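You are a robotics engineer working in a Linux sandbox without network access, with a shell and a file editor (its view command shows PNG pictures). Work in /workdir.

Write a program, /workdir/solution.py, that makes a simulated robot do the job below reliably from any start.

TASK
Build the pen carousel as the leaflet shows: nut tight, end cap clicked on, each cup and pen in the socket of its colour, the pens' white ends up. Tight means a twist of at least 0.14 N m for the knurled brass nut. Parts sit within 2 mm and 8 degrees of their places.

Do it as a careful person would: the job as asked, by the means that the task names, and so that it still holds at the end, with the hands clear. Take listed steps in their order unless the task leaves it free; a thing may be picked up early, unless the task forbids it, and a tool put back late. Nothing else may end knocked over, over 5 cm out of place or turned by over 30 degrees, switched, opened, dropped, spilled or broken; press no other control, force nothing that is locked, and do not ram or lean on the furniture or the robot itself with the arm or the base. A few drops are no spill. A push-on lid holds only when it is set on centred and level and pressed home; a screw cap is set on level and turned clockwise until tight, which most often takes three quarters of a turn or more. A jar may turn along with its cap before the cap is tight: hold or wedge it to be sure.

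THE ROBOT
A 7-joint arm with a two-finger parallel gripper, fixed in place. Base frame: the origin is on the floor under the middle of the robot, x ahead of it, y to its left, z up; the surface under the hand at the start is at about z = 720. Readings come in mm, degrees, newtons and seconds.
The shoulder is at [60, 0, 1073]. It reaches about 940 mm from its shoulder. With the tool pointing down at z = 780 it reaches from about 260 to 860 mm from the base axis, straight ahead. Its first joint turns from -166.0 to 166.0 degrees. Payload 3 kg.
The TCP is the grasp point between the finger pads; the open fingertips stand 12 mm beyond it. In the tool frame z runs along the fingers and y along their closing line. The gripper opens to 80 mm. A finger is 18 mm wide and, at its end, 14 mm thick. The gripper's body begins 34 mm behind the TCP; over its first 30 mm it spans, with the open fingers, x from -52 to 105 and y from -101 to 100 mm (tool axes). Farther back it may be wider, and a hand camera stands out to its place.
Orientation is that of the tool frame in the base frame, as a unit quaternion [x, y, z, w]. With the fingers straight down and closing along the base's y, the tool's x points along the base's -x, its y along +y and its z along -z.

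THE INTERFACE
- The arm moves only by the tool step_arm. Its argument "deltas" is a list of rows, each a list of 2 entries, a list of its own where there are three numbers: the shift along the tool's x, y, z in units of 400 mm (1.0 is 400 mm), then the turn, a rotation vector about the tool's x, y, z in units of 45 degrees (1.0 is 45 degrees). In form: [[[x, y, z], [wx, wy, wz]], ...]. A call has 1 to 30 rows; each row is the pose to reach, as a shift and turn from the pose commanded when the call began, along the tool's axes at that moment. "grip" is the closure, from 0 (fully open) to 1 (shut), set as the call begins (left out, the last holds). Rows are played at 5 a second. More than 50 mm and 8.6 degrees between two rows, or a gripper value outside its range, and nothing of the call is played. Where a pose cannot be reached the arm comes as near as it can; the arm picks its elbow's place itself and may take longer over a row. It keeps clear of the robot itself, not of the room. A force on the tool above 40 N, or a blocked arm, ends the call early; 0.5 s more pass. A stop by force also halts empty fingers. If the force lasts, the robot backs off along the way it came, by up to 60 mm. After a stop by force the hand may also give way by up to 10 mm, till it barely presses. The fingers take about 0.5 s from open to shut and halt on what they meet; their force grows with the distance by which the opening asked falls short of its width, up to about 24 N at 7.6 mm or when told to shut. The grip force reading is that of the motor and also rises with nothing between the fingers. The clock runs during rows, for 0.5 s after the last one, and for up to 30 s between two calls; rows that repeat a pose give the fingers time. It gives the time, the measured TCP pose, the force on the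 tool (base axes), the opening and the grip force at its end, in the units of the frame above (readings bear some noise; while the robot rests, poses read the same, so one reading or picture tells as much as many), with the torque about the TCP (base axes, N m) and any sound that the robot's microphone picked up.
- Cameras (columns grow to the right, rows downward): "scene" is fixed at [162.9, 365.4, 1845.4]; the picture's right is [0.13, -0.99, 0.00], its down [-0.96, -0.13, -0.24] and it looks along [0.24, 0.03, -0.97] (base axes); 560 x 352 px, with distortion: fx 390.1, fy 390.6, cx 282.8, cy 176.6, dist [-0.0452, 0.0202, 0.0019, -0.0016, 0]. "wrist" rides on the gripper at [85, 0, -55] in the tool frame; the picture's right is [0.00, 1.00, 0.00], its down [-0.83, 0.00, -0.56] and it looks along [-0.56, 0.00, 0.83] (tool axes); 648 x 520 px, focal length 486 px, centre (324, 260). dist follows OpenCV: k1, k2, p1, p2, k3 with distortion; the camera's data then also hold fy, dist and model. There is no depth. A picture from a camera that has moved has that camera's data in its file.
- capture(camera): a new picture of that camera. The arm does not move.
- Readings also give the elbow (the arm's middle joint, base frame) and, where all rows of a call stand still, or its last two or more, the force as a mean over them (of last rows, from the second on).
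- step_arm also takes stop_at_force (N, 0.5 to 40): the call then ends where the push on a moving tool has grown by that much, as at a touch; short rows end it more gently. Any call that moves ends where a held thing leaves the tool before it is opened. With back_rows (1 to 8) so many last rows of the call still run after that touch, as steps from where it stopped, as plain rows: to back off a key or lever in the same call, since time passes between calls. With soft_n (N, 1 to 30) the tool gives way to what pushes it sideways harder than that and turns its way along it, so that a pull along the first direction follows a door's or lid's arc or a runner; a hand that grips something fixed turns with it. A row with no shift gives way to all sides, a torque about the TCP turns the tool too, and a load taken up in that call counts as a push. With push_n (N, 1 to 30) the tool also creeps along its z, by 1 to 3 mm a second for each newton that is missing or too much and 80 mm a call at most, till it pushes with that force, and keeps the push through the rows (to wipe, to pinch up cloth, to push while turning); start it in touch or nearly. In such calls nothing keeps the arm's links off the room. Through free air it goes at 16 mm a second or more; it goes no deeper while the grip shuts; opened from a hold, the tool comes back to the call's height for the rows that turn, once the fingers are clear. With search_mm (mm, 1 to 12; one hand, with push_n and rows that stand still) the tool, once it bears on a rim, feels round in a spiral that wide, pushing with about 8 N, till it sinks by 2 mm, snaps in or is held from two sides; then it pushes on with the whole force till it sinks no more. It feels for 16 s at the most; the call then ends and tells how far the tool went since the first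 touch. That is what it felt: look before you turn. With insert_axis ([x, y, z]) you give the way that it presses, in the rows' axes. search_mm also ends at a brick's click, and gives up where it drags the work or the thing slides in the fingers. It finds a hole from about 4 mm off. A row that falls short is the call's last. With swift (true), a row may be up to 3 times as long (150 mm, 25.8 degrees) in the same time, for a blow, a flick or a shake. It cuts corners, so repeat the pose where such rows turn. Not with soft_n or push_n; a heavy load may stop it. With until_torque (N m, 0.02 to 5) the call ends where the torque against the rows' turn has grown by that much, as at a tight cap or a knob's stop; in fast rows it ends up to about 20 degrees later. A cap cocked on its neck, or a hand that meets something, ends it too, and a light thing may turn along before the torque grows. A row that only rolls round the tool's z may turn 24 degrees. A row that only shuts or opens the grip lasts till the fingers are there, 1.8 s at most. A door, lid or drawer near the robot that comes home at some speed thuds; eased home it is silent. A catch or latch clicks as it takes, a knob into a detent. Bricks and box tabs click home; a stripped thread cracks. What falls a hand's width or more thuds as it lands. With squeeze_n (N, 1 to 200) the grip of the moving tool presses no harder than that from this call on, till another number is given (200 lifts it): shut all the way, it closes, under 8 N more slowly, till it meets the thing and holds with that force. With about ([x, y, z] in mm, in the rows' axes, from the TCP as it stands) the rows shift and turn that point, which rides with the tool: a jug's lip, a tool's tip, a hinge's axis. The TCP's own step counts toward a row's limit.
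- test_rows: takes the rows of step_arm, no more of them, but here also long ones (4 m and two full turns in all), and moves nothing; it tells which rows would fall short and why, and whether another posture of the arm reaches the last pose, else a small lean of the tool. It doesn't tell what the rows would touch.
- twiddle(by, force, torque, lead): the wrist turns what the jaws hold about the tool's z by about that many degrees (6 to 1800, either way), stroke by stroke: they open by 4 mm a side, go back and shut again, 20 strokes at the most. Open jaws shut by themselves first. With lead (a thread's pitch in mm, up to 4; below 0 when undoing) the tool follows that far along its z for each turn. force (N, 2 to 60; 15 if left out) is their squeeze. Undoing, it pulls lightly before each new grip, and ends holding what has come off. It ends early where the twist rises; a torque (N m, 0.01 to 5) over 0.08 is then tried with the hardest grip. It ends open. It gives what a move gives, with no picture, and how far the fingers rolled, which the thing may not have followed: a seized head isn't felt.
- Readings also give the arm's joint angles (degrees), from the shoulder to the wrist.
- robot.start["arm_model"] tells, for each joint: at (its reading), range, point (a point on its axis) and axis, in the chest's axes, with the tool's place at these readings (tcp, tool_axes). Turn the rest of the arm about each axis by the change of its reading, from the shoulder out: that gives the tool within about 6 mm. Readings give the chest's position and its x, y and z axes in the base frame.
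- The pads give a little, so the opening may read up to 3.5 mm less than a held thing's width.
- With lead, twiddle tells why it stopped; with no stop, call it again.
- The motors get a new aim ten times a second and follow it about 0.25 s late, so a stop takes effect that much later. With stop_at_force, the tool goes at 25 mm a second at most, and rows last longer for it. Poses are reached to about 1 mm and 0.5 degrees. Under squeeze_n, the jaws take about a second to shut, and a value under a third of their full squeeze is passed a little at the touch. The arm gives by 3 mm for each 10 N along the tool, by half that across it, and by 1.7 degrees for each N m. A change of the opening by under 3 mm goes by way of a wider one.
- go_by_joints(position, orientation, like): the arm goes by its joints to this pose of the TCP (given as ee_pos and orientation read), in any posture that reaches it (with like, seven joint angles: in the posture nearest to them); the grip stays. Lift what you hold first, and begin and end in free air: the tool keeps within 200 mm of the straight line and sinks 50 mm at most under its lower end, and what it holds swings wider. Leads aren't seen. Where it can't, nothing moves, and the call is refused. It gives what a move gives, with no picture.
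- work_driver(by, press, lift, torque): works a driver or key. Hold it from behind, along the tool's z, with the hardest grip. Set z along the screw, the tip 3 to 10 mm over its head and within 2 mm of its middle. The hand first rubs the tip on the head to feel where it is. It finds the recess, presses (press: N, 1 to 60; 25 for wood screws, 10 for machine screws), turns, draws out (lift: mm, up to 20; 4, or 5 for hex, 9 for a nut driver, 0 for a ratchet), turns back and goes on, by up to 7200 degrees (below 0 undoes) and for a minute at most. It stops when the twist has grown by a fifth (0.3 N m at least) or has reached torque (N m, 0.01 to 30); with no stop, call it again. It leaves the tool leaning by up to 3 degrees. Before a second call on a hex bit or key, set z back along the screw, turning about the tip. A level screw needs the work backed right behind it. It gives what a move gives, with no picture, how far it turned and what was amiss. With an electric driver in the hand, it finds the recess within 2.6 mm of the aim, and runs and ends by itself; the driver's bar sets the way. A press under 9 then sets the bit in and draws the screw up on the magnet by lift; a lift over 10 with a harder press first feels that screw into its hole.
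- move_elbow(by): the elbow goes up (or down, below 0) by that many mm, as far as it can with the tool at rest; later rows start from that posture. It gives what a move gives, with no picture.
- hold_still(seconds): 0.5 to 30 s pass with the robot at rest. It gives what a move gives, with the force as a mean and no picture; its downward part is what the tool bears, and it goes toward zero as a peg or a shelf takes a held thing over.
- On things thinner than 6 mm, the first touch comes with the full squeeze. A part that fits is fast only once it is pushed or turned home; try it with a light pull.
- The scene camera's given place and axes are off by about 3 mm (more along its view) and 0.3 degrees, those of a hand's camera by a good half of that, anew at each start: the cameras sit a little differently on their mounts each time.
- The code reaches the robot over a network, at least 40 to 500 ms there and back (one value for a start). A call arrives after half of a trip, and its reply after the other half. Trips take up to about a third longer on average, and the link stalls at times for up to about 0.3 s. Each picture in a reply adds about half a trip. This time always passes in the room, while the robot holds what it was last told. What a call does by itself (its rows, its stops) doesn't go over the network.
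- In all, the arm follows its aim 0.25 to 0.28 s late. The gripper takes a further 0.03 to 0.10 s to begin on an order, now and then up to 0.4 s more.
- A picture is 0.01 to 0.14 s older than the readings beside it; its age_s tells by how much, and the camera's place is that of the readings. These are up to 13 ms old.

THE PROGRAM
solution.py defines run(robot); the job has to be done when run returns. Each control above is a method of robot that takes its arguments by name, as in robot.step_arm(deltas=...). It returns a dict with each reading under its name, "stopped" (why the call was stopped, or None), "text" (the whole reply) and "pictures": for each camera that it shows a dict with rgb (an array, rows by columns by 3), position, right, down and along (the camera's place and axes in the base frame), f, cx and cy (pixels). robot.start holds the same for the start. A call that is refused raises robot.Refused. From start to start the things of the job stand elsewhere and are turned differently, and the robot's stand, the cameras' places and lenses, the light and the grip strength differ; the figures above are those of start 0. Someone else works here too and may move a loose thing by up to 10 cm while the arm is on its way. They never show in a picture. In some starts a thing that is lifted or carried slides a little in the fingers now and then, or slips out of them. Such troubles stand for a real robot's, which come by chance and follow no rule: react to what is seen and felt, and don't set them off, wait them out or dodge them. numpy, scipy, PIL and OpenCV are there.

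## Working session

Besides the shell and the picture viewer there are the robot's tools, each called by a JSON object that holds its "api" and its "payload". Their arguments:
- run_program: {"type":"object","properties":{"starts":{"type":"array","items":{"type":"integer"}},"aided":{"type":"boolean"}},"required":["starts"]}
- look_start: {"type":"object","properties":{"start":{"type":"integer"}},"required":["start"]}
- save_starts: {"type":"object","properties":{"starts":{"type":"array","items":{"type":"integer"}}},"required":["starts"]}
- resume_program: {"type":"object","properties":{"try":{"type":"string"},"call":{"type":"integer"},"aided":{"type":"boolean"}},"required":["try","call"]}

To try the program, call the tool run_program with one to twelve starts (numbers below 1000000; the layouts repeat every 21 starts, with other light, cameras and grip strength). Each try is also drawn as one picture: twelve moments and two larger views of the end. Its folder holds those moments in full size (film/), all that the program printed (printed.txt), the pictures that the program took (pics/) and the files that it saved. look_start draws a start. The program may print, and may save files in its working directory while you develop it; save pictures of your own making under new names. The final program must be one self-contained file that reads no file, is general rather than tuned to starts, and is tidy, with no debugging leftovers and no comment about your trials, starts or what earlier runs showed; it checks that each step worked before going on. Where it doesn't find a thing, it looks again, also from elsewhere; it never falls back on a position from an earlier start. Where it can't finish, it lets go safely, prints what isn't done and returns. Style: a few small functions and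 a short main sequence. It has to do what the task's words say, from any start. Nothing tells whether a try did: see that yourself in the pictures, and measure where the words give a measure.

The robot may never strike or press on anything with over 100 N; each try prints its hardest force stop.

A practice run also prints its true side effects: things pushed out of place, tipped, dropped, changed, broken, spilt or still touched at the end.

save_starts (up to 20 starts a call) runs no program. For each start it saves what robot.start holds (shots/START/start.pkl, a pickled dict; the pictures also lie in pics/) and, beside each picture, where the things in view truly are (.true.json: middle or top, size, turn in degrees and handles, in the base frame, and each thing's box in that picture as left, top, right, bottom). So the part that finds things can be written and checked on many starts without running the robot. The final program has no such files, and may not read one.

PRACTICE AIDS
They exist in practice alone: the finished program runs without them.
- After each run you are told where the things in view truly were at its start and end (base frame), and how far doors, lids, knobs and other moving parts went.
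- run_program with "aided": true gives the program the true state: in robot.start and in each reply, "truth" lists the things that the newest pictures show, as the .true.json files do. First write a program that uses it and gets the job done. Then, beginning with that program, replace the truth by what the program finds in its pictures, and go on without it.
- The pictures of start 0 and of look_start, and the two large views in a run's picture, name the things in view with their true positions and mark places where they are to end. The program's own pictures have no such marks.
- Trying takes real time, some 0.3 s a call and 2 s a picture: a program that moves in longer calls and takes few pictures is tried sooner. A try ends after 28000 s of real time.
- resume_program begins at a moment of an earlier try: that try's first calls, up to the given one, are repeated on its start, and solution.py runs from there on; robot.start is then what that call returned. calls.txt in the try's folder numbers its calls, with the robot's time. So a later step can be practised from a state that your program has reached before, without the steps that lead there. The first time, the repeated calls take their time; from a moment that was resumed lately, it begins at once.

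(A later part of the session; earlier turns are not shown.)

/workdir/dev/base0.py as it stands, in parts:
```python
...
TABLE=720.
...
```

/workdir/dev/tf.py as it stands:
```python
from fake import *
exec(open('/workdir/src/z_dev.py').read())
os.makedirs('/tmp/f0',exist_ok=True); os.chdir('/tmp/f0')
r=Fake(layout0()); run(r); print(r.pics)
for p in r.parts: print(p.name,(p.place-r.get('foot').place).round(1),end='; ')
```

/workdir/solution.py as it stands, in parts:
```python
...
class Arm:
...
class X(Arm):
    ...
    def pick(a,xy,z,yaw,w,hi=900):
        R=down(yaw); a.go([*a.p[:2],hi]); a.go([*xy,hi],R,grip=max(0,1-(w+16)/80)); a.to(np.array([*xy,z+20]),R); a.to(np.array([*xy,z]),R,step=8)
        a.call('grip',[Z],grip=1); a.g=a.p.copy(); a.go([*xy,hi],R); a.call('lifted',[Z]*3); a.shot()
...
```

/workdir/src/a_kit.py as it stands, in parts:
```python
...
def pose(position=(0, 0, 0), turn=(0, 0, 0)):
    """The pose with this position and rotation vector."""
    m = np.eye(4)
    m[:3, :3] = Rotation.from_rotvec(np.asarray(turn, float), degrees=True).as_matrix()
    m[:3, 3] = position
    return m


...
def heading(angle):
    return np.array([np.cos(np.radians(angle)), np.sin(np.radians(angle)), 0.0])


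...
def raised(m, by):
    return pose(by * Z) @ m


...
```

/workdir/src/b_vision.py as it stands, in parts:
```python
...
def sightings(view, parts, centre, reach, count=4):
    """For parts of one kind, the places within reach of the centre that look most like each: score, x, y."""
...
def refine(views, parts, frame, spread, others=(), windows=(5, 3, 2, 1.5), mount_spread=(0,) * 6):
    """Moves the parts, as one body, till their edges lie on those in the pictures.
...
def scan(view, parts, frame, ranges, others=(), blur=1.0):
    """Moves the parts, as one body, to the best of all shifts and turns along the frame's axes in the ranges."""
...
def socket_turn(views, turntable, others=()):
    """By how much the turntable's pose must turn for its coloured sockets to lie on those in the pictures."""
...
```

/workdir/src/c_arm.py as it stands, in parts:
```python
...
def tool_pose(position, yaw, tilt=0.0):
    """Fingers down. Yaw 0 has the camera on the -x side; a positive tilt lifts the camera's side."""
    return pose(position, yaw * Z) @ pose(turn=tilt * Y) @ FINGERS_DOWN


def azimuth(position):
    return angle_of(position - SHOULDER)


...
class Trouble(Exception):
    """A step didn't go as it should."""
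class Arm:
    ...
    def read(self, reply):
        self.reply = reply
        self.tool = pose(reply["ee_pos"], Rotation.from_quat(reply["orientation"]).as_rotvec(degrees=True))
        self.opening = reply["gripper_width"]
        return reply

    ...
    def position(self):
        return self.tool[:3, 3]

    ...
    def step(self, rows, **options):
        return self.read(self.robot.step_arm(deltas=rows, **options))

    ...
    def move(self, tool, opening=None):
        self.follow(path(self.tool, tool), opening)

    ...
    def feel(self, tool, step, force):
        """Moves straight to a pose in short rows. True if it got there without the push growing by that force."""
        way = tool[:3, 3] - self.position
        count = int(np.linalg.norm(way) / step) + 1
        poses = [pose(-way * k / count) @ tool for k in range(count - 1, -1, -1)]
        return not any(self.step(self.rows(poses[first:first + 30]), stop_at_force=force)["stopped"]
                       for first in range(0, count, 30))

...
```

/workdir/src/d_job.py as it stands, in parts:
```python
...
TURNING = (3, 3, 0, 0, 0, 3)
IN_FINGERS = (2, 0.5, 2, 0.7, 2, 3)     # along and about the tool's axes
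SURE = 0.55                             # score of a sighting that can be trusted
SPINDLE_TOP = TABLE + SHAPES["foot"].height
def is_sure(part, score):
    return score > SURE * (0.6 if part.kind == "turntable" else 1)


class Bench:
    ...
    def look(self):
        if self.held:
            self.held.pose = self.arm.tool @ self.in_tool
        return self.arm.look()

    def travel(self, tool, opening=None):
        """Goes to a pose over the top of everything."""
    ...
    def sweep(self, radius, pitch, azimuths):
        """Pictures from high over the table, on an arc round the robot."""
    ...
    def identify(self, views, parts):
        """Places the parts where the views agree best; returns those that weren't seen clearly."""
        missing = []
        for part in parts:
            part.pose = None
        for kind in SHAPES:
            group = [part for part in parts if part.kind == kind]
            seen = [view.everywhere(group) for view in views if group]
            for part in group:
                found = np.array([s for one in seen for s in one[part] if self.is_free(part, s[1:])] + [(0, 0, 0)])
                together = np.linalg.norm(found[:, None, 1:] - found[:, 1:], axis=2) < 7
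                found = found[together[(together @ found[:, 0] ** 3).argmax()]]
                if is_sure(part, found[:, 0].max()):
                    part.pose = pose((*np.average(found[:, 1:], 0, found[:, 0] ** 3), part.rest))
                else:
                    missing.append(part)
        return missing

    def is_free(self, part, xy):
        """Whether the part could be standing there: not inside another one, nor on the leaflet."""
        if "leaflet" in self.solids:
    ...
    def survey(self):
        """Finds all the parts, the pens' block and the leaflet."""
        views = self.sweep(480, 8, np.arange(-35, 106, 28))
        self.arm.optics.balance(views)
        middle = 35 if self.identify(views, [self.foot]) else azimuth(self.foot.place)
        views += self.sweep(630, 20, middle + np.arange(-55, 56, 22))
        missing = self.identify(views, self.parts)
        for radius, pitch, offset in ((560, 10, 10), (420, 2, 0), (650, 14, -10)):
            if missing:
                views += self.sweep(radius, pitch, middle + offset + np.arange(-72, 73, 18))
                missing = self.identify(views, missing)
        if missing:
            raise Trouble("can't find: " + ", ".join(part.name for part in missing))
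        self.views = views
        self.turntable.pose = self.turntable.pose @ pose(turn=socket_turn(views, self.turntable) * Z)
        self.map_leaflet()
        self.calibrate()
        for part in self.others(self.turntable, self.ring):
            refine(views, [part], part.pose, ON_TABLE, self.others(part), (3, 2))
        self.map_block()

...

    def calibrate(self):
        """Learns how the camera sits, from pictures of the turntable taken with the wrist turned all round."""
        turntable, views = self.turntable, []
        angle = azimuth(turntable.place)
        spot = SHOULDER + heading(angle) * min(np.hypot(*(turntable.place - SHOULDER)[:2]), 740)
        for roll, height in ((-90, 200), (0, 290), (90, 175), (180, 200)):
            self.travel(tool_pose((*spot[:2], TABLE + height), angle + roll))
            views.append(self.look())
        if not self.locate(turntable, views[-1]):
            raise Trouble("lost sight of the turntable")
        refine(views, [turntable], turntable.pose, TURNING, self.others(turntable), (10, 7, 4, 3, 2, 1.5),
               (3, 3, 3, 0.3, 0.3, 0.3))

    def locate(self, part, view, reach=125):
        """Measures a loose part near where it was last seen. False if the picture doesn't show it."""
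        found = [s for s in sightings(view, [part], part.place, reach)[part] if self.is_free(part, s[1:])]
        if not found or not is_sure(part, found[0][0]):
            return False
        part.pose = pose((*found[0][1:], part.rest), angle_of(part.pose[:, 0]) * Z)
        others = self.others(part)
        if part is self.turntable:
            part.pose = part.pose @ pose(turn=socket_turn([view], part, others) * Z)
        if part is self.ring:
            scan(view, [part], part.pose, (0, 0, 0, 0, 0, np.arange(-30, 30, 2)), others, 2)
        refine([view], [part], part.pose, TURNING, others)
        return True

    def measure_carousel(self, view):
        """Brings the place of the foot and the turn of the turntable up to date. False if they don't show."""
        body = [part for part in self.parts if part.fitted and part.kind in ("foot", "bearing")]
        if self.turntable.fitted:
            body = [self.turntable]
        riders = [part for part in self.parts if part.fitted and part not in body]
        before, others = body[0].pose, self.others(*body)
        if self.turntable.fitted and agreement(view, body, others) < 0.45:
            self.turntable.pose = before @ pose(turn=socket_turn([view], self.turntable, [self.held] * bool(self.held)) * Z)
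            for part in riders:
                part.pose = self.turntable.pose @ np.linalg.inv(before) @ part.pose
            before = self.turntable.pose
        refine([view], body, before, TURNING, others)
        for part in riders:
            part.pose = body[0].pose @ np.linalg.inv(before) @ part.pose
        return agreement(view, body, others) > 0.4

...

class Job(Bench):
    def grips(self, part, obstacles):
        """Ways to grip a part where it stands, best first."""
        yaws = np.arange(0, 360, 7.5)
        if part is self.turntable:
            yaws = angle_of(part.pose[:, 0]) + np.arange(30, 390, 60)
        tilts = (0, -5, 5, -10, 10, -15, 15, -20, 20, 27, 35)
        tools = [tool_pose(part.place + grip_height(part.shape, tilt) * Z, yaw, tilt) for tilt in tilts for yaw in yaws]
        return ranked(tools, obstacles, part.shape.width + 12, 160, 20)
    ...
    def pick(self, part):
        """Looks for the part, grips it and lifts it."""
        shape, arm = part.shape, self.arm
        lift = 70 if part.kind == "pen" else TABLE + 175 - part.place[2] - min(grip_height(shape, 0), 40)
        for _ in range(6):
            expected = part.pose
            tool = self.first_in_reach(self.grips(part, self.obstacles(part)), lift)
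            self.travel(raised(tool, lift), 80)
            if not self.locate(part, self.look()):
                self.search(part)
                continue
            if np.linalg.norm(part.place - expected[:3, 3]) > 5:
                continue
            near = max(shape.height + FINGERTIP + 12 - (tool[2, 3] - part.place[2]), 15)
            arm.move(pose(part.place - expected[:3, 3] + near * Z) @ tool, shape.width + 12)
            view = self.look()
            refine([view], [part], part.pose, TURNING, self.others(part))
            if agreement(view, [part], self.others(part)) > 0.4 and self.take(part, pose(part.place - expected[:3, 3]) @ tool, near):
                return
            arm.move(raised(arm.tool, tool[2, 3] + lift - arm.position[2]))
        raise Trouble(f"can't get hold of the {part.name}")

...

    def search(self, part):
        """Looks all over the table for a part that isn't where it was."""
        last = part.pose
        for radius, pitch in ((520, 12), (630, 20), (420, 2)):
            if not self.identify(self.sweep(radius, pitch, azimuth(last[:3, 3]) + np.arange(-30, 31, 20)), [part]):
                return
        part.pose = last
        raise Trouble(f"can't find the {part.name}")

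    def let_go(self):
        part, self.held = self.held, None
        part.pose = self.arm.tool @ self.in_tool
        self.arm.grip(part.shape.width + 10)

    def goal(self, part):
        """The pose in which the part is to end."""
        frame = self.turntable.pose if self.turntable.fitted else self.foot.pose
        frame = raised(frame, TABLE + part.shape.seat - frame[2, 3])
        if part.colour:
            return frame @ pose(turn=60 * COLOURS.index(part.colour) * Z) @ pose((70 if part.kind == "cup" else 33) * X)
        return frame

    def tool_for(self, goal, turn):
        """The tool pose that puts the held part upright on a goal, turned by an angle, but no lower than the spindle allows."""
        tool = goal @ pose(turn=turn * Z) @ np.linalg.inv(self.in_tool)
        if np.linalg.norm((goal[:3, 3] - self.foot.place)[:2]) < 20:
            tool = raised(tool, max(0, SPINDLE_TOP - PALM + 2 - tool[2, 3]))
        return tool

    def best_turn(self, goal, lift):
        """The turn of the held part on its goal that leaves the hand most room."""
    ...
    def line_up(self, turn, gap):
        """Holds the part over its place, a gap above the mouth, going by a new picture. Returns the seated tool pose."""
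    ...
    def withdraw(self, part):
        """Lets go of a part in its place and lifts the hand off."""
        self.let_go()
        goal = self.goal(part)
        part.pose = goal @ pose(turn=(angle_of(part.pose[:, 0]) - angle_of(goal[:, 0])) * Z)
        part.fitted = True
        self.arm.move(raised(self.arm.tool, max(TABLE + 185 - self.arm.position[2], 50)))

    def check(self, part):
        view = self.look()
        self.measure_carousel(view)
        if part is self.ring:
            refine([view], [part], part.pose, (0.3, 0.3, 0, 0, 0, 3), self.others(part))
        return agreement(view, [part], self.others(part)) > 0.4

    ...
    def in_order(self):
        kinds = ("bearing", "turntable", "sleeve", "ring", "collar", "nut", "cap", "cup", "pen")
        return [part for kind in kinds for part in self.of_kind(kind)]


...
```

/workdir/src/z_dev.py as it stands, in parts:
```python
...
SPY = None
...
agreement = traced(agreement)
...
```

```bash
cd /workdir; python3 - <<'E'
s=open('src/d_job.py').read()
a=s.index("    def calibrate"); b=s.index("    def measure_carousel")
s=s[:a]+'''    def calibrate(self):
        """Learns how the camera sits, from pictures of the turntable taken with the wrist turned all round."""
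        turntable, optics = self.turntable, self.arm.optics
        refine(self.views, [turntable], turntable.pose, TURNING, mount_spread=ON_MOUNT)
        first = optics.mount
        for _ in range(3):
            angle, views = azimuth(turntable.place), []
            spot = SHOULDER + heading(angle) * min(np.hypot(*(turntable.place - SHOULDER)[:2]), 740)
            for roll, height in ((-90, 200), (0, 290), (90, 175), (180, 200)):
                self.travel(tool_pose((*spot[:2], TABLE + height), angle + roll))
                views.append(self.look())
            others = self.others(turntable)
            refine(views, [turntable], turntable.pose, TURNING, others, (12, 8, 5, 3, 2, 1.5), ON_MOUNT)
            if min(agreement(view, [turntable], others) for view in views) > GOOD:
                return
            optics.mount = first
            self.search(turntable)
        raise Trouble("can't calibrate the camera")

    def search(self, part):
        """Looks all over the table for a part that isn't where it was."""
        last = part.pose
        for radius, pitch in ((520, 12), (630, 20), (420, 2)):
            views = self.sweep(radius, pitch, azimuth(last[:3, 3]) + np.arange(-30, 31, 20))
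            if not self.identify(views, [part]):
                return
        part.pose = last
        raise Trouble(f"can't find the {part.name}")

    def locate(self, part, view, reach=125):
        """Measures a loose part near where it was last seen. False if the picture doesn't show it."""
        others = self.others(part)
        if part is not self.turntable:
            found = [s for s in sightings(view, [part], part.place, reach)[part] if self.is_free(part, s[1:])]
            if not found or not is_sure(part, found[0][0]):
                return False
            part.pose = pose((*found[0][1:], part.rest))
        if part is self.ring:
            scan(view, [part], part.pose, (0, 0, 0, 0, 0, np.arange(-30, 30, 2)), others, 2)
        refine([view], [part], part.pose, TURNING, others)
        return agreement(view, [part], others) > GOOD

'''+s[b:]
a=s.index("    def search(self, part):",s.index("class Job")); b=s.index("    def let_go")
s=s[:a]+s[b:]
s=s.replace('''        self.turntable.pose = self.turntable.pose @ pose(turn=socket_turn(views, self.turntable) * Z)
''','')
s=s.replace('''part.rest))
                else:
                    missing.append(part)
''','''part.rest))
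                    if part is self.turntable:
                        part.pose = part.pose @ pose(turn=socket_turn(views, part) * Z)
                        refine(views, [part], part.pose, TURNING)
                else:
                    missing.append(part)
''')
s=s.replace('''SURE = 0.55 ''','''ON_MOUNT = (3, 3, 3, 0.3, 0.3, 0.3)
GOOD = 0.4                              # agreement of a part's edges with a picture that shows it
SURE = 0.55 ''').replace("> 0.4\n","> GOOD\n").replace("> 0.4 and","> GOOD and")
open('src/d_job.py','w').write(s)
E
cd dev; export OMP_NUM_THREADS=1; time python3 tf.py; grep -v '^ *[0-9]* *\. ' /tmp/f0/log.txt | tail -30
```

```text
calls 520 clock 743.0000000000279 cpu 173
111
foot [0. 0. 0.]; bearing [-0.4  0.3 14. ]; turntable [-0.  -0.7 24. ]; sleeve [-0.  -0.4 30. ]; ring [-0.6 -0.8 76. ]; collar [-0.  -0.7 92. ]; red cup [43.  54.8 30. ]; red pen [20.8 25.2 30. ]; orange cup [-26.7  64.4  30. ]; orange pen [-12.8  29.7  30. ]; yellow cup [-69.4   8.3  30. ]; yellow pen [-32.7   3.4  30. ]; green cup [-42.4 -56.2  30. ]; green pen [-19.9 -27.1  30. ]; blue cup [ 26.7 -65.   30. ]; blue pen [ 12.9 -30.9  30. ]; nut [-1.00e-01 -1.00e+00  1.01e+02]; cap [  0.2  -1.3 116. ]; purple cup [69.4 -9.7 30. ]; purple pen [32.6 -4.2 30. ];  490   PIC
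 490   < measure_carousel  = True turntable[414.  558.3 744. ]52.5
 490  < check blue pen[426.6 527.8 750. ]-37.5 = True 
 490 < fit blue pen[426.6 527.8 750. ]-37.5 = None 
 490 > fit  purple pen[631.  451.9 728. ]0.0 t=712
 490  > pick  purple pen[631.  451.9 728. ]0.0 t=712
 491    test none
 491   < first_in_reach  = [631.  451.9 856. ]roll22tilt-0.0 clear 40.0
 494   PIC
 494   < locate purple pen[631. 452. 728.]0.0 = True 
 496   PIC
 501   < take purple pen[631.1 452.1 728. ]0.0 = True 
 501  < pick purple pen[631.1 452.1 728. ]0.0 = None 
 501  > insert  t=722
 502     test none
 502    < first_in_reach  = [446.7 554.1 878.3]roll27tilt-0.0 clear 9.8
 502   < best_turn  = 30.00 
 506   PIC
 506   < measure_held  = True in_tool [ 7.300e-01 -6.000e-02  1.283e+02] axis [-0.1  0. ]
 506   < measure_carousel  = True turntable[414.  558.3 744. ]52.5
 512   PIC
 512   < measure_held  = True in_tool [ 8.600e-01 -4.000e-02  1.283e+02] axis [-0.1  0. ]
 512   < measure_carousel  = True turntable[414.  558.3 744. ]52.5
 517  < insert  = None 
 517  > withdraw  purple pen[446.8 553.7 811.5]22.5 t=741
 519  < withdraw purple pen[446.7 553.9 750. ]22.5 = None 
 520   PIC
 520   < measure_carousel  = True turntable[414.  558.3 744. ]52.5
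 520  < check purple pen[446.7 554.  750. ]22.5 = True 
 520 < fit purple pen[446.7 554.  750. ]22.5 = None 
real	2m46.808s
user	2m45.440s
sys	0m7.587s
```

```bash
cd /workdir; cat > dev/r1.py <<'E'
def dev_run(robot):
    job = Job(Arm(robot)); arm = job.arm
    job.survey()
    for part in job.in_order():
        try:
            if part.kind == 'cap':
                job.pick(part); turn = job.best_turn(job.goal(part), 40)
                job.travel(job.tool_for(raised(job.goal(part), 37), turn)); job.line_up(turn, 10); seated = job.line_up(turn, 4)
                for f in (3, 4, 5, 6, 6):
                    arm.feel(raised(seated, -12), 0.6, f); arm.step([arm.STILL] * 2); job.look()
                    if 'click' in str([c[2].get('text') for c in SPY.calls[-4:]]): break
                job.withdraw(part); job.check(part)
            else: job.fit(part)
        except Trouble as e:
            print(part.name, e)
            if part.kind not in ('cup', 'pen', 'cap', 'nut'): return
            if job.held: job.let_go()
            arm.move(raised(arm.tool, 1000 - arm.position[2]))
E
cat src/[a-y]_*.py src/z_dev.py dev/r1.py > solution.py
```

```text
(no output)
```

{"api": "run_program", "payload": {"starts": [0,3,4,9]}}

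```text
start 0: the program ran to its end; ended at 198 s after 123 calls; force stops 0; side effects: wc sleeve is still touched; picture: runs/012_start0/film.png
truly, at the start (base frame, mm): carousel foot middle [414.0, 559.0, 784.0], turned -44.0 degrees; sealed bearing middle [257.0, 467.0, 725.0], turned 38.0 degrees; carousel turntable middle [272.0, 718.0, 754.0], turned -25.0 degrees; wooden sleeve middle [508.0, 337.0, 743.0], turned 123.0 degrees; pen ring middle [378.0, 369.0, 728.0], turned -91.0 degrees; nylon collar middle [753.0, 334.0, 724.0], turned -29.0 degrees; red clip cup middle [446.0, 248.0, 741.0], turned -127.0 degrees; red felt pen middle [643.0, 384.0, 795.0], turned -34.0 degrees; orange clip cup middle [100.0, 645.0, 741.0], turned 124.0 degrees; orange felt pen middle [575.0, 369.0, 795.0], turned -34.0 degrees; yellow clip cup middle [102.0, 798.0, 741.0], turned -165.0 degrees; yellow felt pen middle [615.0, 342.0, 795.0], turned -34.0 degrees; green clip cup middle [673.0, 175.0, 741.0], turned -146.0 degrees; green felt pen middle [671.0, 425.0, 795.0], turned -34.0 degrees; blue clip cup middle [180.0, 554.0, 741.0], turned 29.0 degrees; blue felt pen middle [603.0, 411.0, 795.0], turned -34.0 degrees
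truly, at the end (base frame, mm): carousel turntable middle [414.0, 559.0, 778.0], turned -39.0 degrees; wooden sleeve middle [413.0, 546.0, 865.0], turned 155.0 degrees; nylon collar middle [753.0, 334.0, 724.0], turned -29.0 degrees; red felt pen middle [643.0, 384.0, 795.0], turned -34.0 degrees; orange clip cup middle [100.0, 645.0, 741.0], turned 124.0 degrees; orange felt pen middle [575.0, 369.0, 795.0], turned -34.0 degrees; yellow clip cup middle [102.0, 798.0, 741.0], turned -165.0 degrees; yellow felt pen middle [615.0, 342.0, 795.0], turned -34.0 degrees; green clip cup middle [673.0, 175.0, 741.0], turned -146.0 degrees; green felt pen middle [671.0, 425.0, 795.0], turned -34.0 degrees; blue clip cup middle [180.0, 554.0, 741.0], turned 29.0 degrees; blue felt pen middle [603.0, 411.0, 795.0], turned -34.0 degrees; purple clip cup middle [49.0, 694.0, 741.0], turned -121.0 degrees; purple felt pen middle [631.0, 452.0, 795.0], turned -34.0 degrees; knurled brass nut middle [525.0, 426.0, 727.0], turned 80.0 degrees; black end cap middle [455.0, 448.0, 729.0], turned -71.0 degrees
sleeve can't see the sleeve in the fingers
calls 123 clock 198.0 cpu 94

start 3: the program ran to its end; ended at 134 s after 82 calls; force stops 0; side effects: none; picture: runs/012_start3/film.png
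truly, at the start (base frame, mm): carousel foot middle [478.0, 512.0, 784.0], turned -139.0 degrees; sealed bearing middle [424.0, 238.0, 725.0], turned -106.0 degrees; carousel turntable middle [286.0, 655.0, 754.0], turned 146.0 degrees; wooden sleeve middle [587.0, 457.0, 743.0], turned 145.0 degrees; pen ring middle [360.0, 360.0, 728.0], turned -72.0 degrees; nylon collar middle [493.0, 191.0, 724.0], turned 125.0 degrees; red clip cup middle [563.0, 129.0, 741.0], turned -143.0 degrees; red felt pen middle [546.0, 301.0, 795.0], turned -53.0 degrees; orange clip cup middle [147.0, 759.0, 741.0], turned 114.0 degrees; orange felt pen middle [477.0, 309.0, 795.0], turned -53.0 degrees; yellow clip cup middle [27.0, 666.0, 741.0], turned 35.0 degrees; yellow felt pen middle [506.0, 271.0, 795.0], turned -53.0 degrees; green clip cup middle [714.0, 315.0, 741.0], turned -49.0 degrees; green felt pen middle [585.0, 332.0, 795.0], turned -53.0 degrees; blue clip cup middle [162.0, 456.0, 741.0], turned -62.0 degrees; blue felt pen middle [517.0, 339.0, 795.0], turned -53.0 degrees
truly, at the end (base frame, mm): carousel foot middle [478.0, 512.0, 784.0], turned -139.0 degrees; sealed bearing middle [424.0, 237.0, 725.0], turned -107.0 degrees; carousel turntable middle [286.0, 655.0, 754.0], turned 146.0 degrees; wooden sleeve middle [587.0, 457.0, 743.0], turned 145.0 degrees; pen ring middle [360.0, 360.0, 728.0], turned -72.0 degrees; nylon collar middle [493.0, 191.0, 724.0], turned 125.0 degrees; red felt pen middle [546.0, 301.0, 795.0], turned -53.0 degrees; orange clip cup middle [147.0, 759.0, 741.0], turned 114.0 degrees; orange felt pen middle [477.0, 309.0, 795.0], turned -53.0 degrees; yellow clip cup middle [27.0, 666.0, 741.0], turned 35.0 degrees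; yellow felt pen middle [506.0, 271.0, 795.0], turned -53.0 degrees; green clip cup middle [714.0, 315.0, 741.0], turned -49.0 degrees; green felt pen middle [585.0, 332.0, 795.0], turned -53.0 degrees; blue clip cup middle [162.0, 456.0, 741.0], turned -62.0 degrees; blue felt pen middle [517.0, 339.0, 795.0], turned -53.0 degrees; purple clip cup middle [258.0, 436.0, 741.0], turned 104.0 degrees
bearing the arm was stopped: stopped in row 6: the held thing left the tool; the commanded pose is now the measured one
calls 82 clock 133.8 cpu 95

start 4: the program ran to its end; ended at 142 s after 79 calls; force stops 0; side effects: none; picture: runs/012_start4/film.png
truly, at the start (base frame, mm): carousel foot middle [575.0, 73.0, 784.0], turned -91.0 degrees; carousel turntable middle [588.0, 314.0, 754.0], turned -90.0 degrees; wooden sleeve middle [425.0, 45.0, 743.0], turned 131.0 degrees; pen ring middle [438.0, -102.0, 728.0], turned 155.0 degrees; nylon collar middle [839.0, -141.0, 724.0], turned 62.0 degrees; red clip cup middle [608.0, -246.0, 741.0], turned -75.0 degrees; red felt pen middle [619.0, -120.0, 795.0], turned -98.0 degrees; orange clip cup middle [404.0, 502.0, 741.0], turned -144.0 degrees; orange felt pen middle [577.0, -65.0, 795.0], turned -98.0 degrees; yellow clip cup middle [494.0, 458.0, 741.0], turned -69.0 degrees; yellow felt pen middle [570.0, -113.0, 795.0], turned -98.0 degrees; green clip cup middle [499.0, -305.0, 741.0], turned 47.0 degrees; green felt pen middle [669.0, -128.0, 795.0], turned -98.0 degrees; blue felt pen middle [626.0, -73.0, 795.0], turned -98.0 degrees; purple clip cup middle [651.0, 513.0, 741.0], turned -131.0 degrees; purple felt pen middle [676.0, -80.0, 795.0], turned -98.0 degrees
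truly, at the end (base frame, mm): carousel foot middle [575.0, 73.0, 784.0], turned -91.0 degrees; sealed bearing middle [401.0, 330.0, 725.0], turned -164.0 degrees; carousel turntable middle [588.0, 314.0, 754.0], turned -90.0 degrees; wooden sleeve middle [425.0, 45.0, 743.0], turned 131.0 degrees; pen ring middle [438.0, -102.0, 728.0], turned 155.0 degrees; nylon collar middle [839.0, -141.0, 724.0], turned 62.0 degrees; red clip cup middle [608.0, -246.0, 741.0], turned -75.0 degrees; red felt pen middle [619.0, -120.0, 795.0], turned -98.0 degrees; orange clip cup middle [404.0, 502.0, 741.0], turned -144.0 degrees; orange felt pen middle [577.0, -65.0, 795.0], turned -98.0 degrees; yellow clip cup middle [494.0, 458.0, 741.0], turned -69.0 degrees; yellow felt pen middle [570.0, -113.0, 795.0], turned -98.0 degrees; green clip cup middle [499.0, -305.0, 741.0], turned 47.0 degrees; green felt pen middle [669.0, -128.0, 795.0], turned -98.0 degrees; blue clip cup middle [391.0, 153.0, 741.0], turned -147.0 degrees; blue felt pen middle [626.0, -73.0, 795.0], turned -98.0 degrees
Traceback (most recent call last):
  File "solution.py", line 1131, in run
    try: (globals().get('dev_run') or _run)(SPY)
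         ~~~~~~~~~~~~~~~~~~~~~~~~~~~~~~~~~~^^^^^
  File "solution.py", line 1137, in dev_run
    job.survey()
    ~~~~~~~~~~^^
  File "solution.py", line 1103, in g
    try: r = f(*a, **k)
             ~^^^^^^^^^
  File "solution.py", line 779, in survey
    raise Trouble("can't find: " + ", ".join(part.name for part in missing))
<run_path>.Trouble: can't find: blue pen

calls 79 clock 141.5 cpu 87

start 9: the program ran to its end; ended at 147 s after 79 calls; force stops 0; side effects: none; picture: runs/012_start9/film.png
truly, at the start (base frame, mm): carousel foot middle [516.0, 258.0, 784.0], turned -109.0 degrees; sealed bearing middle [371.0, 383.0, 725.0], turned 31.0 degrees; carousel turntable middle [561.0, 491.0, 754.0], turned -88.0 degrees; wooden sleeve middle [392.0, 453.0, 743.0], turned -6.0 degrees; pen ring middle [357.0, 167.0, 728.0], turned -168.0 degrees; nylon collar middle [304.0, 20.0, 724.0], turned 19.0 degrees; red clip cup middle [382.0, -33.0, 741.0], turned -52.0 degrees; red felt pen middle [543.0, -46.0, 795.0], turned -92.0 degrees; orange clip cup middle [321.0, 499.0, 741.0], turned -155.0 degrees; orange felt pen middle [495.0, 3.0, 795.0], turned -92.0 degrees; yellow clip cup middle [342.0, 656.0, 741.0], turned -127.0 degrees; yellow felt pen middle [493.0, -45.0, 795.0], turned -92.0 degrees; green clip cup middle [665.0, -115.0, 741.0], turned 174.0 degrees; green felt pen middle [593.0, -48.0, 795.0], turned -92.0 degrees; blue clip cup middle [585.0, 669.0, 741.0], turned -106.0 degrees; blue felt pen middle [545.0, 2.0, 795.0], turned -92.0 degrees
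truly, at the end (base frame, mm): carousel foot middle [516.0, 258.0, 784.0], turned -109.0 degrees; sealed bearing middle [371.0, 383.0, 725.0], turned 31.0 degrees; carousel turntable middle [561.0, 491.0, 754.0], turned -88.0 degrees; wooden sleeve middle [392.0, 453.0, 743.0], turned -6.0 degrees; pen ring middle [357.0, 167.0, 728.0], turned -168.0 degrees; nylon collar middle [304.0, 20.0, 724.0], turned 19.0 degrees; red clip cup middle [382.0, -33.0, 741.0], turned -52.0 degrees; red felt pen middle [543.0, -46.0, 795.0], turned -92.0 degrees; orange clip cup middle [321.0, 499.0, 741.0], turned -155.0 degrees; orange felt pen middle [495.0, 3.0, 795.0], turned -92.0 degrees; yellow clip cup middle [342.0, 656.0, 741.0], turned -127.0 degrees; yellow felt pen middle [493.0, -45.0, 795.0], turned -92.0 degrees; green clip cup middle [665.0, -115.0, 741.0], turned 174.0 degrees; green felt pen middle [593.0, -48.0, 795.0], turned -92.0 degrees; blue clip cup middle [585.0, 669.0, 741.0], turned -106.0 degrees; blue felt pen middle [545.0, 2.0, 795.0], turned -92.0 degrees
Traceback (most recent call last):
  File "solution.py", line 1131, in run
    try: (globals().get('dev_run') or _run)(SPY)
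         ~~~~~~~~~~~~~~~~~~~~~~~~~~~~~~~~~~^^^^^
  File "solution.py", line 1137, in dev_run
    job.survey()
    ~~~~~~~~~~^^
  File "solution.py", line 1103, in g
    try: r = f(*a, **k)
             ~^^^^^^^^^
  File "solution.py", line 779, in survey
    raise Trouble("can't find: " + ", ".join(part.name for part in missing))
<run_path>.Trouble: can't find: red pen

calls 79 clock 146.1 cpu 101
```

```bash
cd /workdir; wc -l src/*; sed -n '/calibrate/,$p' runs/012_start0/log.txt | cut -c1-190 | grep -v agreement | cut -c3-; echo; sed -n '/> pick/,$p' runs/012_start3/log.txt | cut -c1-200
```

```text
  153 src/a_kit.py
  339 src/b_vision.py
  170 src/c_arm.py
  407 src/d_job.py
   65 src/z_dev.py
 1134 total
37  < calibrate  = None [ 1.22  1.94 -0.21 -0.26 -0.09  0.03]
37 < survey  = None 
37 > fit  bearing[257.5 463.5 720. ]0.0 t=86
37  > pick  bearing[257.5 463.5 720. ]0.0 t=86
38    test None
38   < first_in_reach  = [257.5 463.5 733.7]roll23tilt-0.0 clear 39.7
39   . step22 {'grip': 0.0} [257.7, 463.1, 920.8] F[0.1, 0.2, -0.1] w79.8 
40   . step1  [258.8, 466.0, 895.2] F[0.5, 0.0, -0.7] w79.8 
41   PIC
41   < locate bearing[257.4 467.4 720. ]-0.0 = True 
42   . step5 {'grip': 0.3} [257.3, 468.3, 752.5] F[-0.4, 0.3, -0.6] w56.0 
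43   PIC
44    . step1  [257.5, 466.5, 754.5] F[0.7, 0.2, 0.7] w56.0 
45    . step6 {'stop_at_force': 8} [254.8, 465.2, 734.3] F[0.0, 0.8, -0.6] w56.0 
46    . step1  [257.7, 465.6, 734.5] F[-0.5, 0.5, 0.8] w56.0 
47    . step1  [257.4, 468.5, 733.2] F[-0.4, -0.7, -0.3] w56.0 
48    . step1  [257.3, 467.4, 733.2] F[0.2, 0.8, -0.2] w56.0 
49    . step1 {'grip': 1.0} [257.3, 467.3, 733.0] F[-0.1, 0.0, 0.2] w42.9 
49   < take bearing[257.1 467.  720. ]-0.0 = True 
49  < pick bearing[257.1 467.  720. ]-0.0 = None 
49  > insert  t=109
50     test None
50    < first_in_reach  = [416.  558.8 816. ]roll25tilt-0.0 clear 40.0
50   < best_turn  = 352.50 
51   . step5  [257.1, 467.1, 883.6] F[0.1, 0.2, -0.9] w42.9 
52   . step6  [418.1, 557.2, 886.9] F[0.0, -0.4, -1.0] w42.9 
53   PIC
53   < measure_held  = True in_tool [ 0.1  -0.16 12.61] axis [0.1 0.2]
53   < measure_carousel  = True foot[414.6 559.1 720. ]-0.0
54   . step1  [413.9, 560.5, 871.6] F[-0.6, 0.0, -0.3] w42.9 
55   . step1  [414.1, 558.8, 871.2] F[-0.6, 0.2, -0.6] w42.9 
56   . step1  [414.2, 558.3, 870.5] F[0.4, 0.1, -0.5] w42.9 
57   . step1  [413.8, 559.4, 871.4] F[0.2, 0.5, -0.7] w42.9 
58   . step1  [415.1, 559.6, 869.7] F[0.0, 0.7, -0.9] w42.9 
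59   PIC
59   < measure_held  = True in_tool [ 0.57 -0.18 12.65] axis [0.1 0.1]
59   < measure_carousel  = True foot[414.5 558.8 720. ]-0.0
60   . step1  [415.0, 559.5, 865.1] F[0.3, 0.3, -1.0] w42.9 
61   . step1  [414.0, 559.3, 863.7] F[0.6, 0.2, -0.5] w42.9 
62   . step1  [413.9, 560.4, 864.6] F[0.7, -0.2, -1.1] w42.9 
63   . step1  [414.1, 559.4, 865.3] F[-0.4, 0.2, -0.9] w42.9 
64   . step15 {'stop_at_force': 7} [414.1, 558.6, 853.7] F[-0.5, 0.0, -0.4] w42.9 
65   . step10 {'stop_at_force': 9} [414.7, 559.4, 821.1] F[-0.1, -1.1, -0.9] w42.9 
66   . step7 {'stop_at_force': 6} [414.6, 559.3, 815.0] F[0.2, 0.8, -1.5] w42.9 
66  < insert  = None 
66  > withdraw  bearing[415.2 558.9 857.1]-7.2 t=130
67   . step1 {'grip': 0.32} [414.7, 559.4, 815.2] F[0.4, -0.6, 0.6] w54.0 
68   . step4  [414.6, 561.8, 905.0] F[-0.6, 0.1, 0.7] w54.0 
68  < withdraw bearing[414.5 558.8 734. ]-7.3 = None 
69   PIC
69   < measure_carousel  = True foot[414.5 558.7 720. ]-1.9
69  < check bearing[414.5 558.7 734. ]-9.2 = True 
69 < fit bearing[414.5 558.7 734. ]-9.2 = None 
69 > fit  turntable[273.2 718.  720. ]-115.3 t=133
69  > pick  turntable[273.2 718.  720. ]-115.3 t=133
70    test None
70   < first_in_reach  = [273.2 718.  789. ]roll21tilt-0.0 clear 40.0
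71   . step1  [415.5, 561.7, 923.3] F[0.6, -0.5, -1.4] w54.0 
72   . step7 {'grip': 0.0} [272.3, 715.6, 923.8] F[0.3, 0.2, 0.3] w79.9 
73   PIC
73   < locate turntable[273.  717.8 720. ]-115.3 = True 
74   . step4 {'grip': 0.57} [273.2, 719.9, 813.9] F[0.1, -0.6, 0.2] w34.0 
75   PIC
76    . step1  [273.2, 717.6, 811.4] F[0.7, 0.2, -0.4] w34.0 
77    . step7 {'stop_at_force': 8} [272.4, 718.0, 789.2] F[-0.7, -0.1, -0.4] w34.0 
78    . step1  [272.5, 716.5, 789.1] F[-1.0, -0.7, -0.5] w34.0 
79    . step1  [273.4, 718.3, 788.7] F[-0.6, 0.0, 0.0] w34.0 
80    . step1  [273.7, 716.9, 788.4] F[-0.3, 0.3, -0.3] w34.0 
81    . step1  [272.3, 717.7, 789.4] F[0.5, -0.4, 0.2] w34.0 
82    . step1  [272.5, 717.7, 789.3] F[-0.3, 0.3, -1.2] w34.0 
83    . step1 {'grip': 1.0} [273.0, 717.7, 789.1] F[0.1, -0.5, 0.5] w22.0 
83   < take turntable[273.  717.6 720. ]-115.2 = True 
83  < pick turntable[273.  717.6 720. ]-115.2 = None 
83  > insert  t=147
84     test None
84    < first_in_reach  = [414.5 558.8 816. ]roll23tilt-0.2 clear 40.0
84   < best_turn  = 232.50 
85   . step5  [271.1, 716.8, 943.1] F[0.3, 0.3, -2.3] w22.0 
86   . step7  [416.9, 559.7, 941.6] F[-0.4, 0.5, -2.9] w22.0 
87   PIC
87   < measure_held  = True in_tool [ 0.21 -0.44 68.67] axis [-0.2  0. ]
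88   . step1  [413.0, 559.1, 925.7] F[-0.6, -0.7, -2.4] w22.0 
89   . step1  [414.6, 558.3, 927.3] F[0.1, 0.2, -2.4] w22.0 
90   . step1  [414.4, 558.5, 927.5] F[0.7, -0.1, -2.8] w22.0 
91   . step1  [414.3, 558.6, 925.8] F[-0.3, 0.7, -2.5] w22.0 
92   . step1  [414.1, 558.9, 927.4] F[0.6, -0.6, -4.2] w22.0 
93   PIC
93   < measure_held  = True in_tool [ 0.51 -0.63 69.69] axis [-0.2  0. ]
94   . step1  [413.4, 560.1, 920.5] F[-0.3, -0.5, -1.7] w22.0 
95   . step1  [414.4, 559.0, 921.8] F[-0.1, -1.1, -1.9] w22.0 
96   . step1  [413.6, 559.1, 920.9] F[0.4, 0.1, -2.9] w22.0 
97   . step1  [414.6, 558.3, 922.3] F[0.1, 0.6, -3.3] w22.0 
98   . step1  [414.6, 559.3, 922.2] F[-1.0, -0.2, -2.9] w22.0 
99   . step15 {'stop_at_force': 7} [413.4, 559.0, 910.0] F[0.0, 0.9, -2.5] w22.0 
00   . step26 {'stop_at_force': 9} [414.2, 559.4, 821.5] F[-4.0, -4.1, -1.5] w22.0 
01   . step7 {'stop_at_force': 6} [414.7, 559.0, 814.8] F[-0.7, -0.3, -2.3] w22.0 
01  < insert  = None 
01  > withdraw  turntable[414.4 559.  857.7]-129.5 t=173
02   . step1 {'grip': 0.6} [414.7, 559.1, 815.1] F[0.7, -0.2, 1.1] w32.3 
03   . step4  [413.6, 558.2, 904.3] F[-0.1, 0.0, 0.7] w32.3 
03  < withdraw turntable[414.5 558.7 744. ]-129.0 = None 
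04   PIC
04   < measure_carousel  = True turntable[414.9 559.2 744. ]-128.8
04  < check turntable[414.9 559.2 744. ]-128.8 = True 
04 < fit turntable[414.9 559.2 744. ]-128.8 = None 
04 > fit  sleeve[506.2 334.2 720. ]0.0 t=176
04  > pick  sleeve[506.2 334.2 720. ]0.0 t=176
05    test None
05   < first_in_reach  = [506.2 334.2 766. ]roll23tilt-0.0 clear 18.8
06   . step8 {'grip': 0.0} [505.0, 334.6, 903.2] F[-0.5, 1.0, 0.4] w80.1 
07   . step1  [506.2, 334.4, 901.6] F[-0.7, 0.0, 0.0] w80.1 
08   PIC
08   < locate sleeve[508.  336.9 720. ]-1.9 = True 
09   . step4 {'grip': 0.43} [510.3, 338.7, 788.8] F[-0.7, 0.4, 0.9] w45.9 
10   PIC
11    . step1  [507.4, 336.0, 791.5] F[-0.7, 0.3, -0.1] w45.9 
12    . step1  [507.2, 335.9, 790.7] F[0.8, 0.5, -0.5] w45.9 
13    . step1  [507.1, 337.6, 791.2] F[-0.6, -0.1, -0.9] w45.9 
14    . step1  [507.9, 336.8, 791.1] F[-0.2, -0.8, -0.5] w45.9 
15    . step8 {'stop_at_force': 8} [508.7, 337.1, 766.8] F[0.0, -0.8, -0.2] w45.9 
16    . step1  [507.9, 335.9, 765.7] F[-0.3, -0.7, -0.1] w45.9 
17    . step1  [507.5, 336.2, 765.7] F[-0.2, -0.3, 0.2] w45.9 
18    . step1  [507.5, 337.3, 766.2] F[-0.3, -0.4, 0.7] w45.9 
19    . step1 {'grip': 1.0} [507.7, 337.4, 766.3] F[-0.8, 0.2, 0.1] w33.2 
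19   < take sleeve[507.8 336.8 720. ]0.8 = True 
19  < pick sleeve[507.8 336.8 720. ]0.8 = None 
19  > insert  t=194
20     test None
20    < first_in_reach  = [415.  559.7 816. ]roll23tilt0.0 clear 40.0
20   < best_turn  = 150.00 
21   . step4  [509.1, 337.0, 881.6] F[0.4, 0.4, 0.6] w33.2 
22   . step8  [414.4, 555.6, 886.0] F[0.2, -1.1, -0.2] w33.2 
23   PIC
23   < measure_held  = False in_tool [13.4   0.14 48.93] axis [-16.7  -0.2]
23   ! insert Trouble("can't see the sleeve in the fingers")
23  ! fit Trouble("can't see the sleeve in the fingers")

  55  > pick  bearing[424.  236.4 720. ]0.0 t=105
  56    test row 13, 14, 15, 16 (row 13: joint 2, 7 at its end (1 is at the shoulder); short by 13.0 mm and 124.0 degrees; another posture of the arm reaches the l
  57    test row 12, 13, 14, 15 (row 12: joint 7 at its end (1 is at the shoulder); short by 13.0 mm and 131.0 degrees; another posture of the arm reaches the last
  58    test row 12, 13, 14, 15, 16 (row 12: joint 2, 7 at its end (1 is at the shoulder); short by 13.0 mm and 128.0 degrees; another posture of the arm reaches t
  59    test row 13, 14, 15, 16, 17 (row 13: joint 2, 7 at its end (1 is at the shoulder); short by 13.0 mm and 120.0 degrees; another posture of the arm reaches t
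  60    test row 12, 13, 14, 15, 16, 17 (row 12: joint 2, 7 at its end (1 is at the shoulder); short by 12.0 mm and 126.0 degrees; another posture of the arm reach
  61    test row 13, 14, 15, 16, 17, 18 (row 13: joint 2, 7 at its end (1 is at the shoulder); short by 11.0 mm and 118.0 degrees; another posture of the arm reach
  62    test row 24, 25, 26, 27, 28, 29 (row 24: joint 7 at its end (1 is at the shoulder); short by 7.0 mm and 134.0 degrees; another posture of the arm reaches t
  63    test row 12, 13, 14, 15, 16, 17, 18 (row 12: joint 2, 7 at its end (1 is at the shoulder); short by 11.0 mm and 124.0 degrees; another posture of the arm r
  64    test row 13, 14, 15, 16 (row 13: joint 2, 7 at its end (1 is at the shoulder); short by 11.0 mm and 123.0 degrees; another posture of the arm reaches the l
  65    test row 13, 14, 15, 16 (row 13: joint 2, 7 at its end (1 is at the shoulder); short by 13.0 mm and 124.0 degrees; another posture of the arm reaches the l
  66    test None
  66   < first_in_reach  = [424.  236.4 733.7]roll42tilt-0.0 clear 10.7
  67   . step24 {'grip': 0.0} [424.4, 238.9, 923.8] F[0.1, -0.7, -0.3] w80.1 
  68   . step1  [423.7, 235.1, 895.8] F[0.3, -0.3, -0.3] w80.1 
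  69   PIC
  69    < agreement  [bearing[424. 237. 720.]2.2] [turntable[285.9 654.7 720. ]56.3,foot[477.5 511.7 720. ]0.0,ring[358.5 358.1 720. ]0.0] = 0.95 
  69   < locate bearing[424. 237. 720.]2.2 = True 
  70   . step5 {'grip': 0.3} [422.3, 237.8, 752.6] F[-0.1, -0.8, -0.3] w56.2 
  71   PIC
  71   < agreement  [bearing[423.5 237.5 720. ]2.3] [turntable[285.9 654.7 720. ]56.3,foot[477.5 511.7 720. ]0.0,ring[358.5 358.1 720. ]0.0] = 0.95 
  72    . step1  [424.1, 237.2, 753.9] F[0.4, 0.6, 0.7] w56.2 
  73    . step1  [424.0, 237.4, 753.8] F[-0.3, -0.8, -0.2] w56.2 
  74    . step6 {'stop_at_force': 8} [422.9, 234.9, 734.7] F[-0.6, -0.3, -0.3] w56.2 
  75    . step1  [423.4, 238.1, 733.9] F[-0.4, -0.1, 0.5] w56.2 
  76    . step1  [424.2, 237.2, 733.9] F[0.1, -0.8, 0.3] w56.2 
  77    . step1  [423.3, 236.9, 733.9] F[0.6, 0.2, -0.7] w56.2 
  78    . step1  [424.1, 237.5, 734.0] F[0.1, -0.1, -0.4] w56.2 
  79    . step1  [423.6, 238.1, 733.1] F[0.1, -0.1, 0.2] w56.2 
  80    . step1 {'grip': 1.0} [424.1, 238.3, 733.0] F[0.4, -0.4, 0.1] w43.5 
  80   < take bearing[423.5 237.5 720. ]2.3 = True 
  80  < pick bearing[423.5 237.5 720. ]2.3 = None 
  80  > insert  t=132
  81     test None
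  81    < first_in_reach  = [477.5 512.7 816. ]roll44tilt0.1 clear 40.0
  81   < best_turn  = 22.50 
  82   . step6  [422.9, 237.7, 888.8] F[0.2, 0.6, -1.4] w0.0 stopped in row 6: the held thing left the tool; the commanded pose is now the measured one
  82   ! insert Trouble('the arm was stopped: stopped in row 6: the held thing left the tool; the commanded pose is now the measured one')
  82  ! fit Trouble('the arm was stopped: stopped in row 6: the held thing left the tool; the commanded pose is now the measured one')
```

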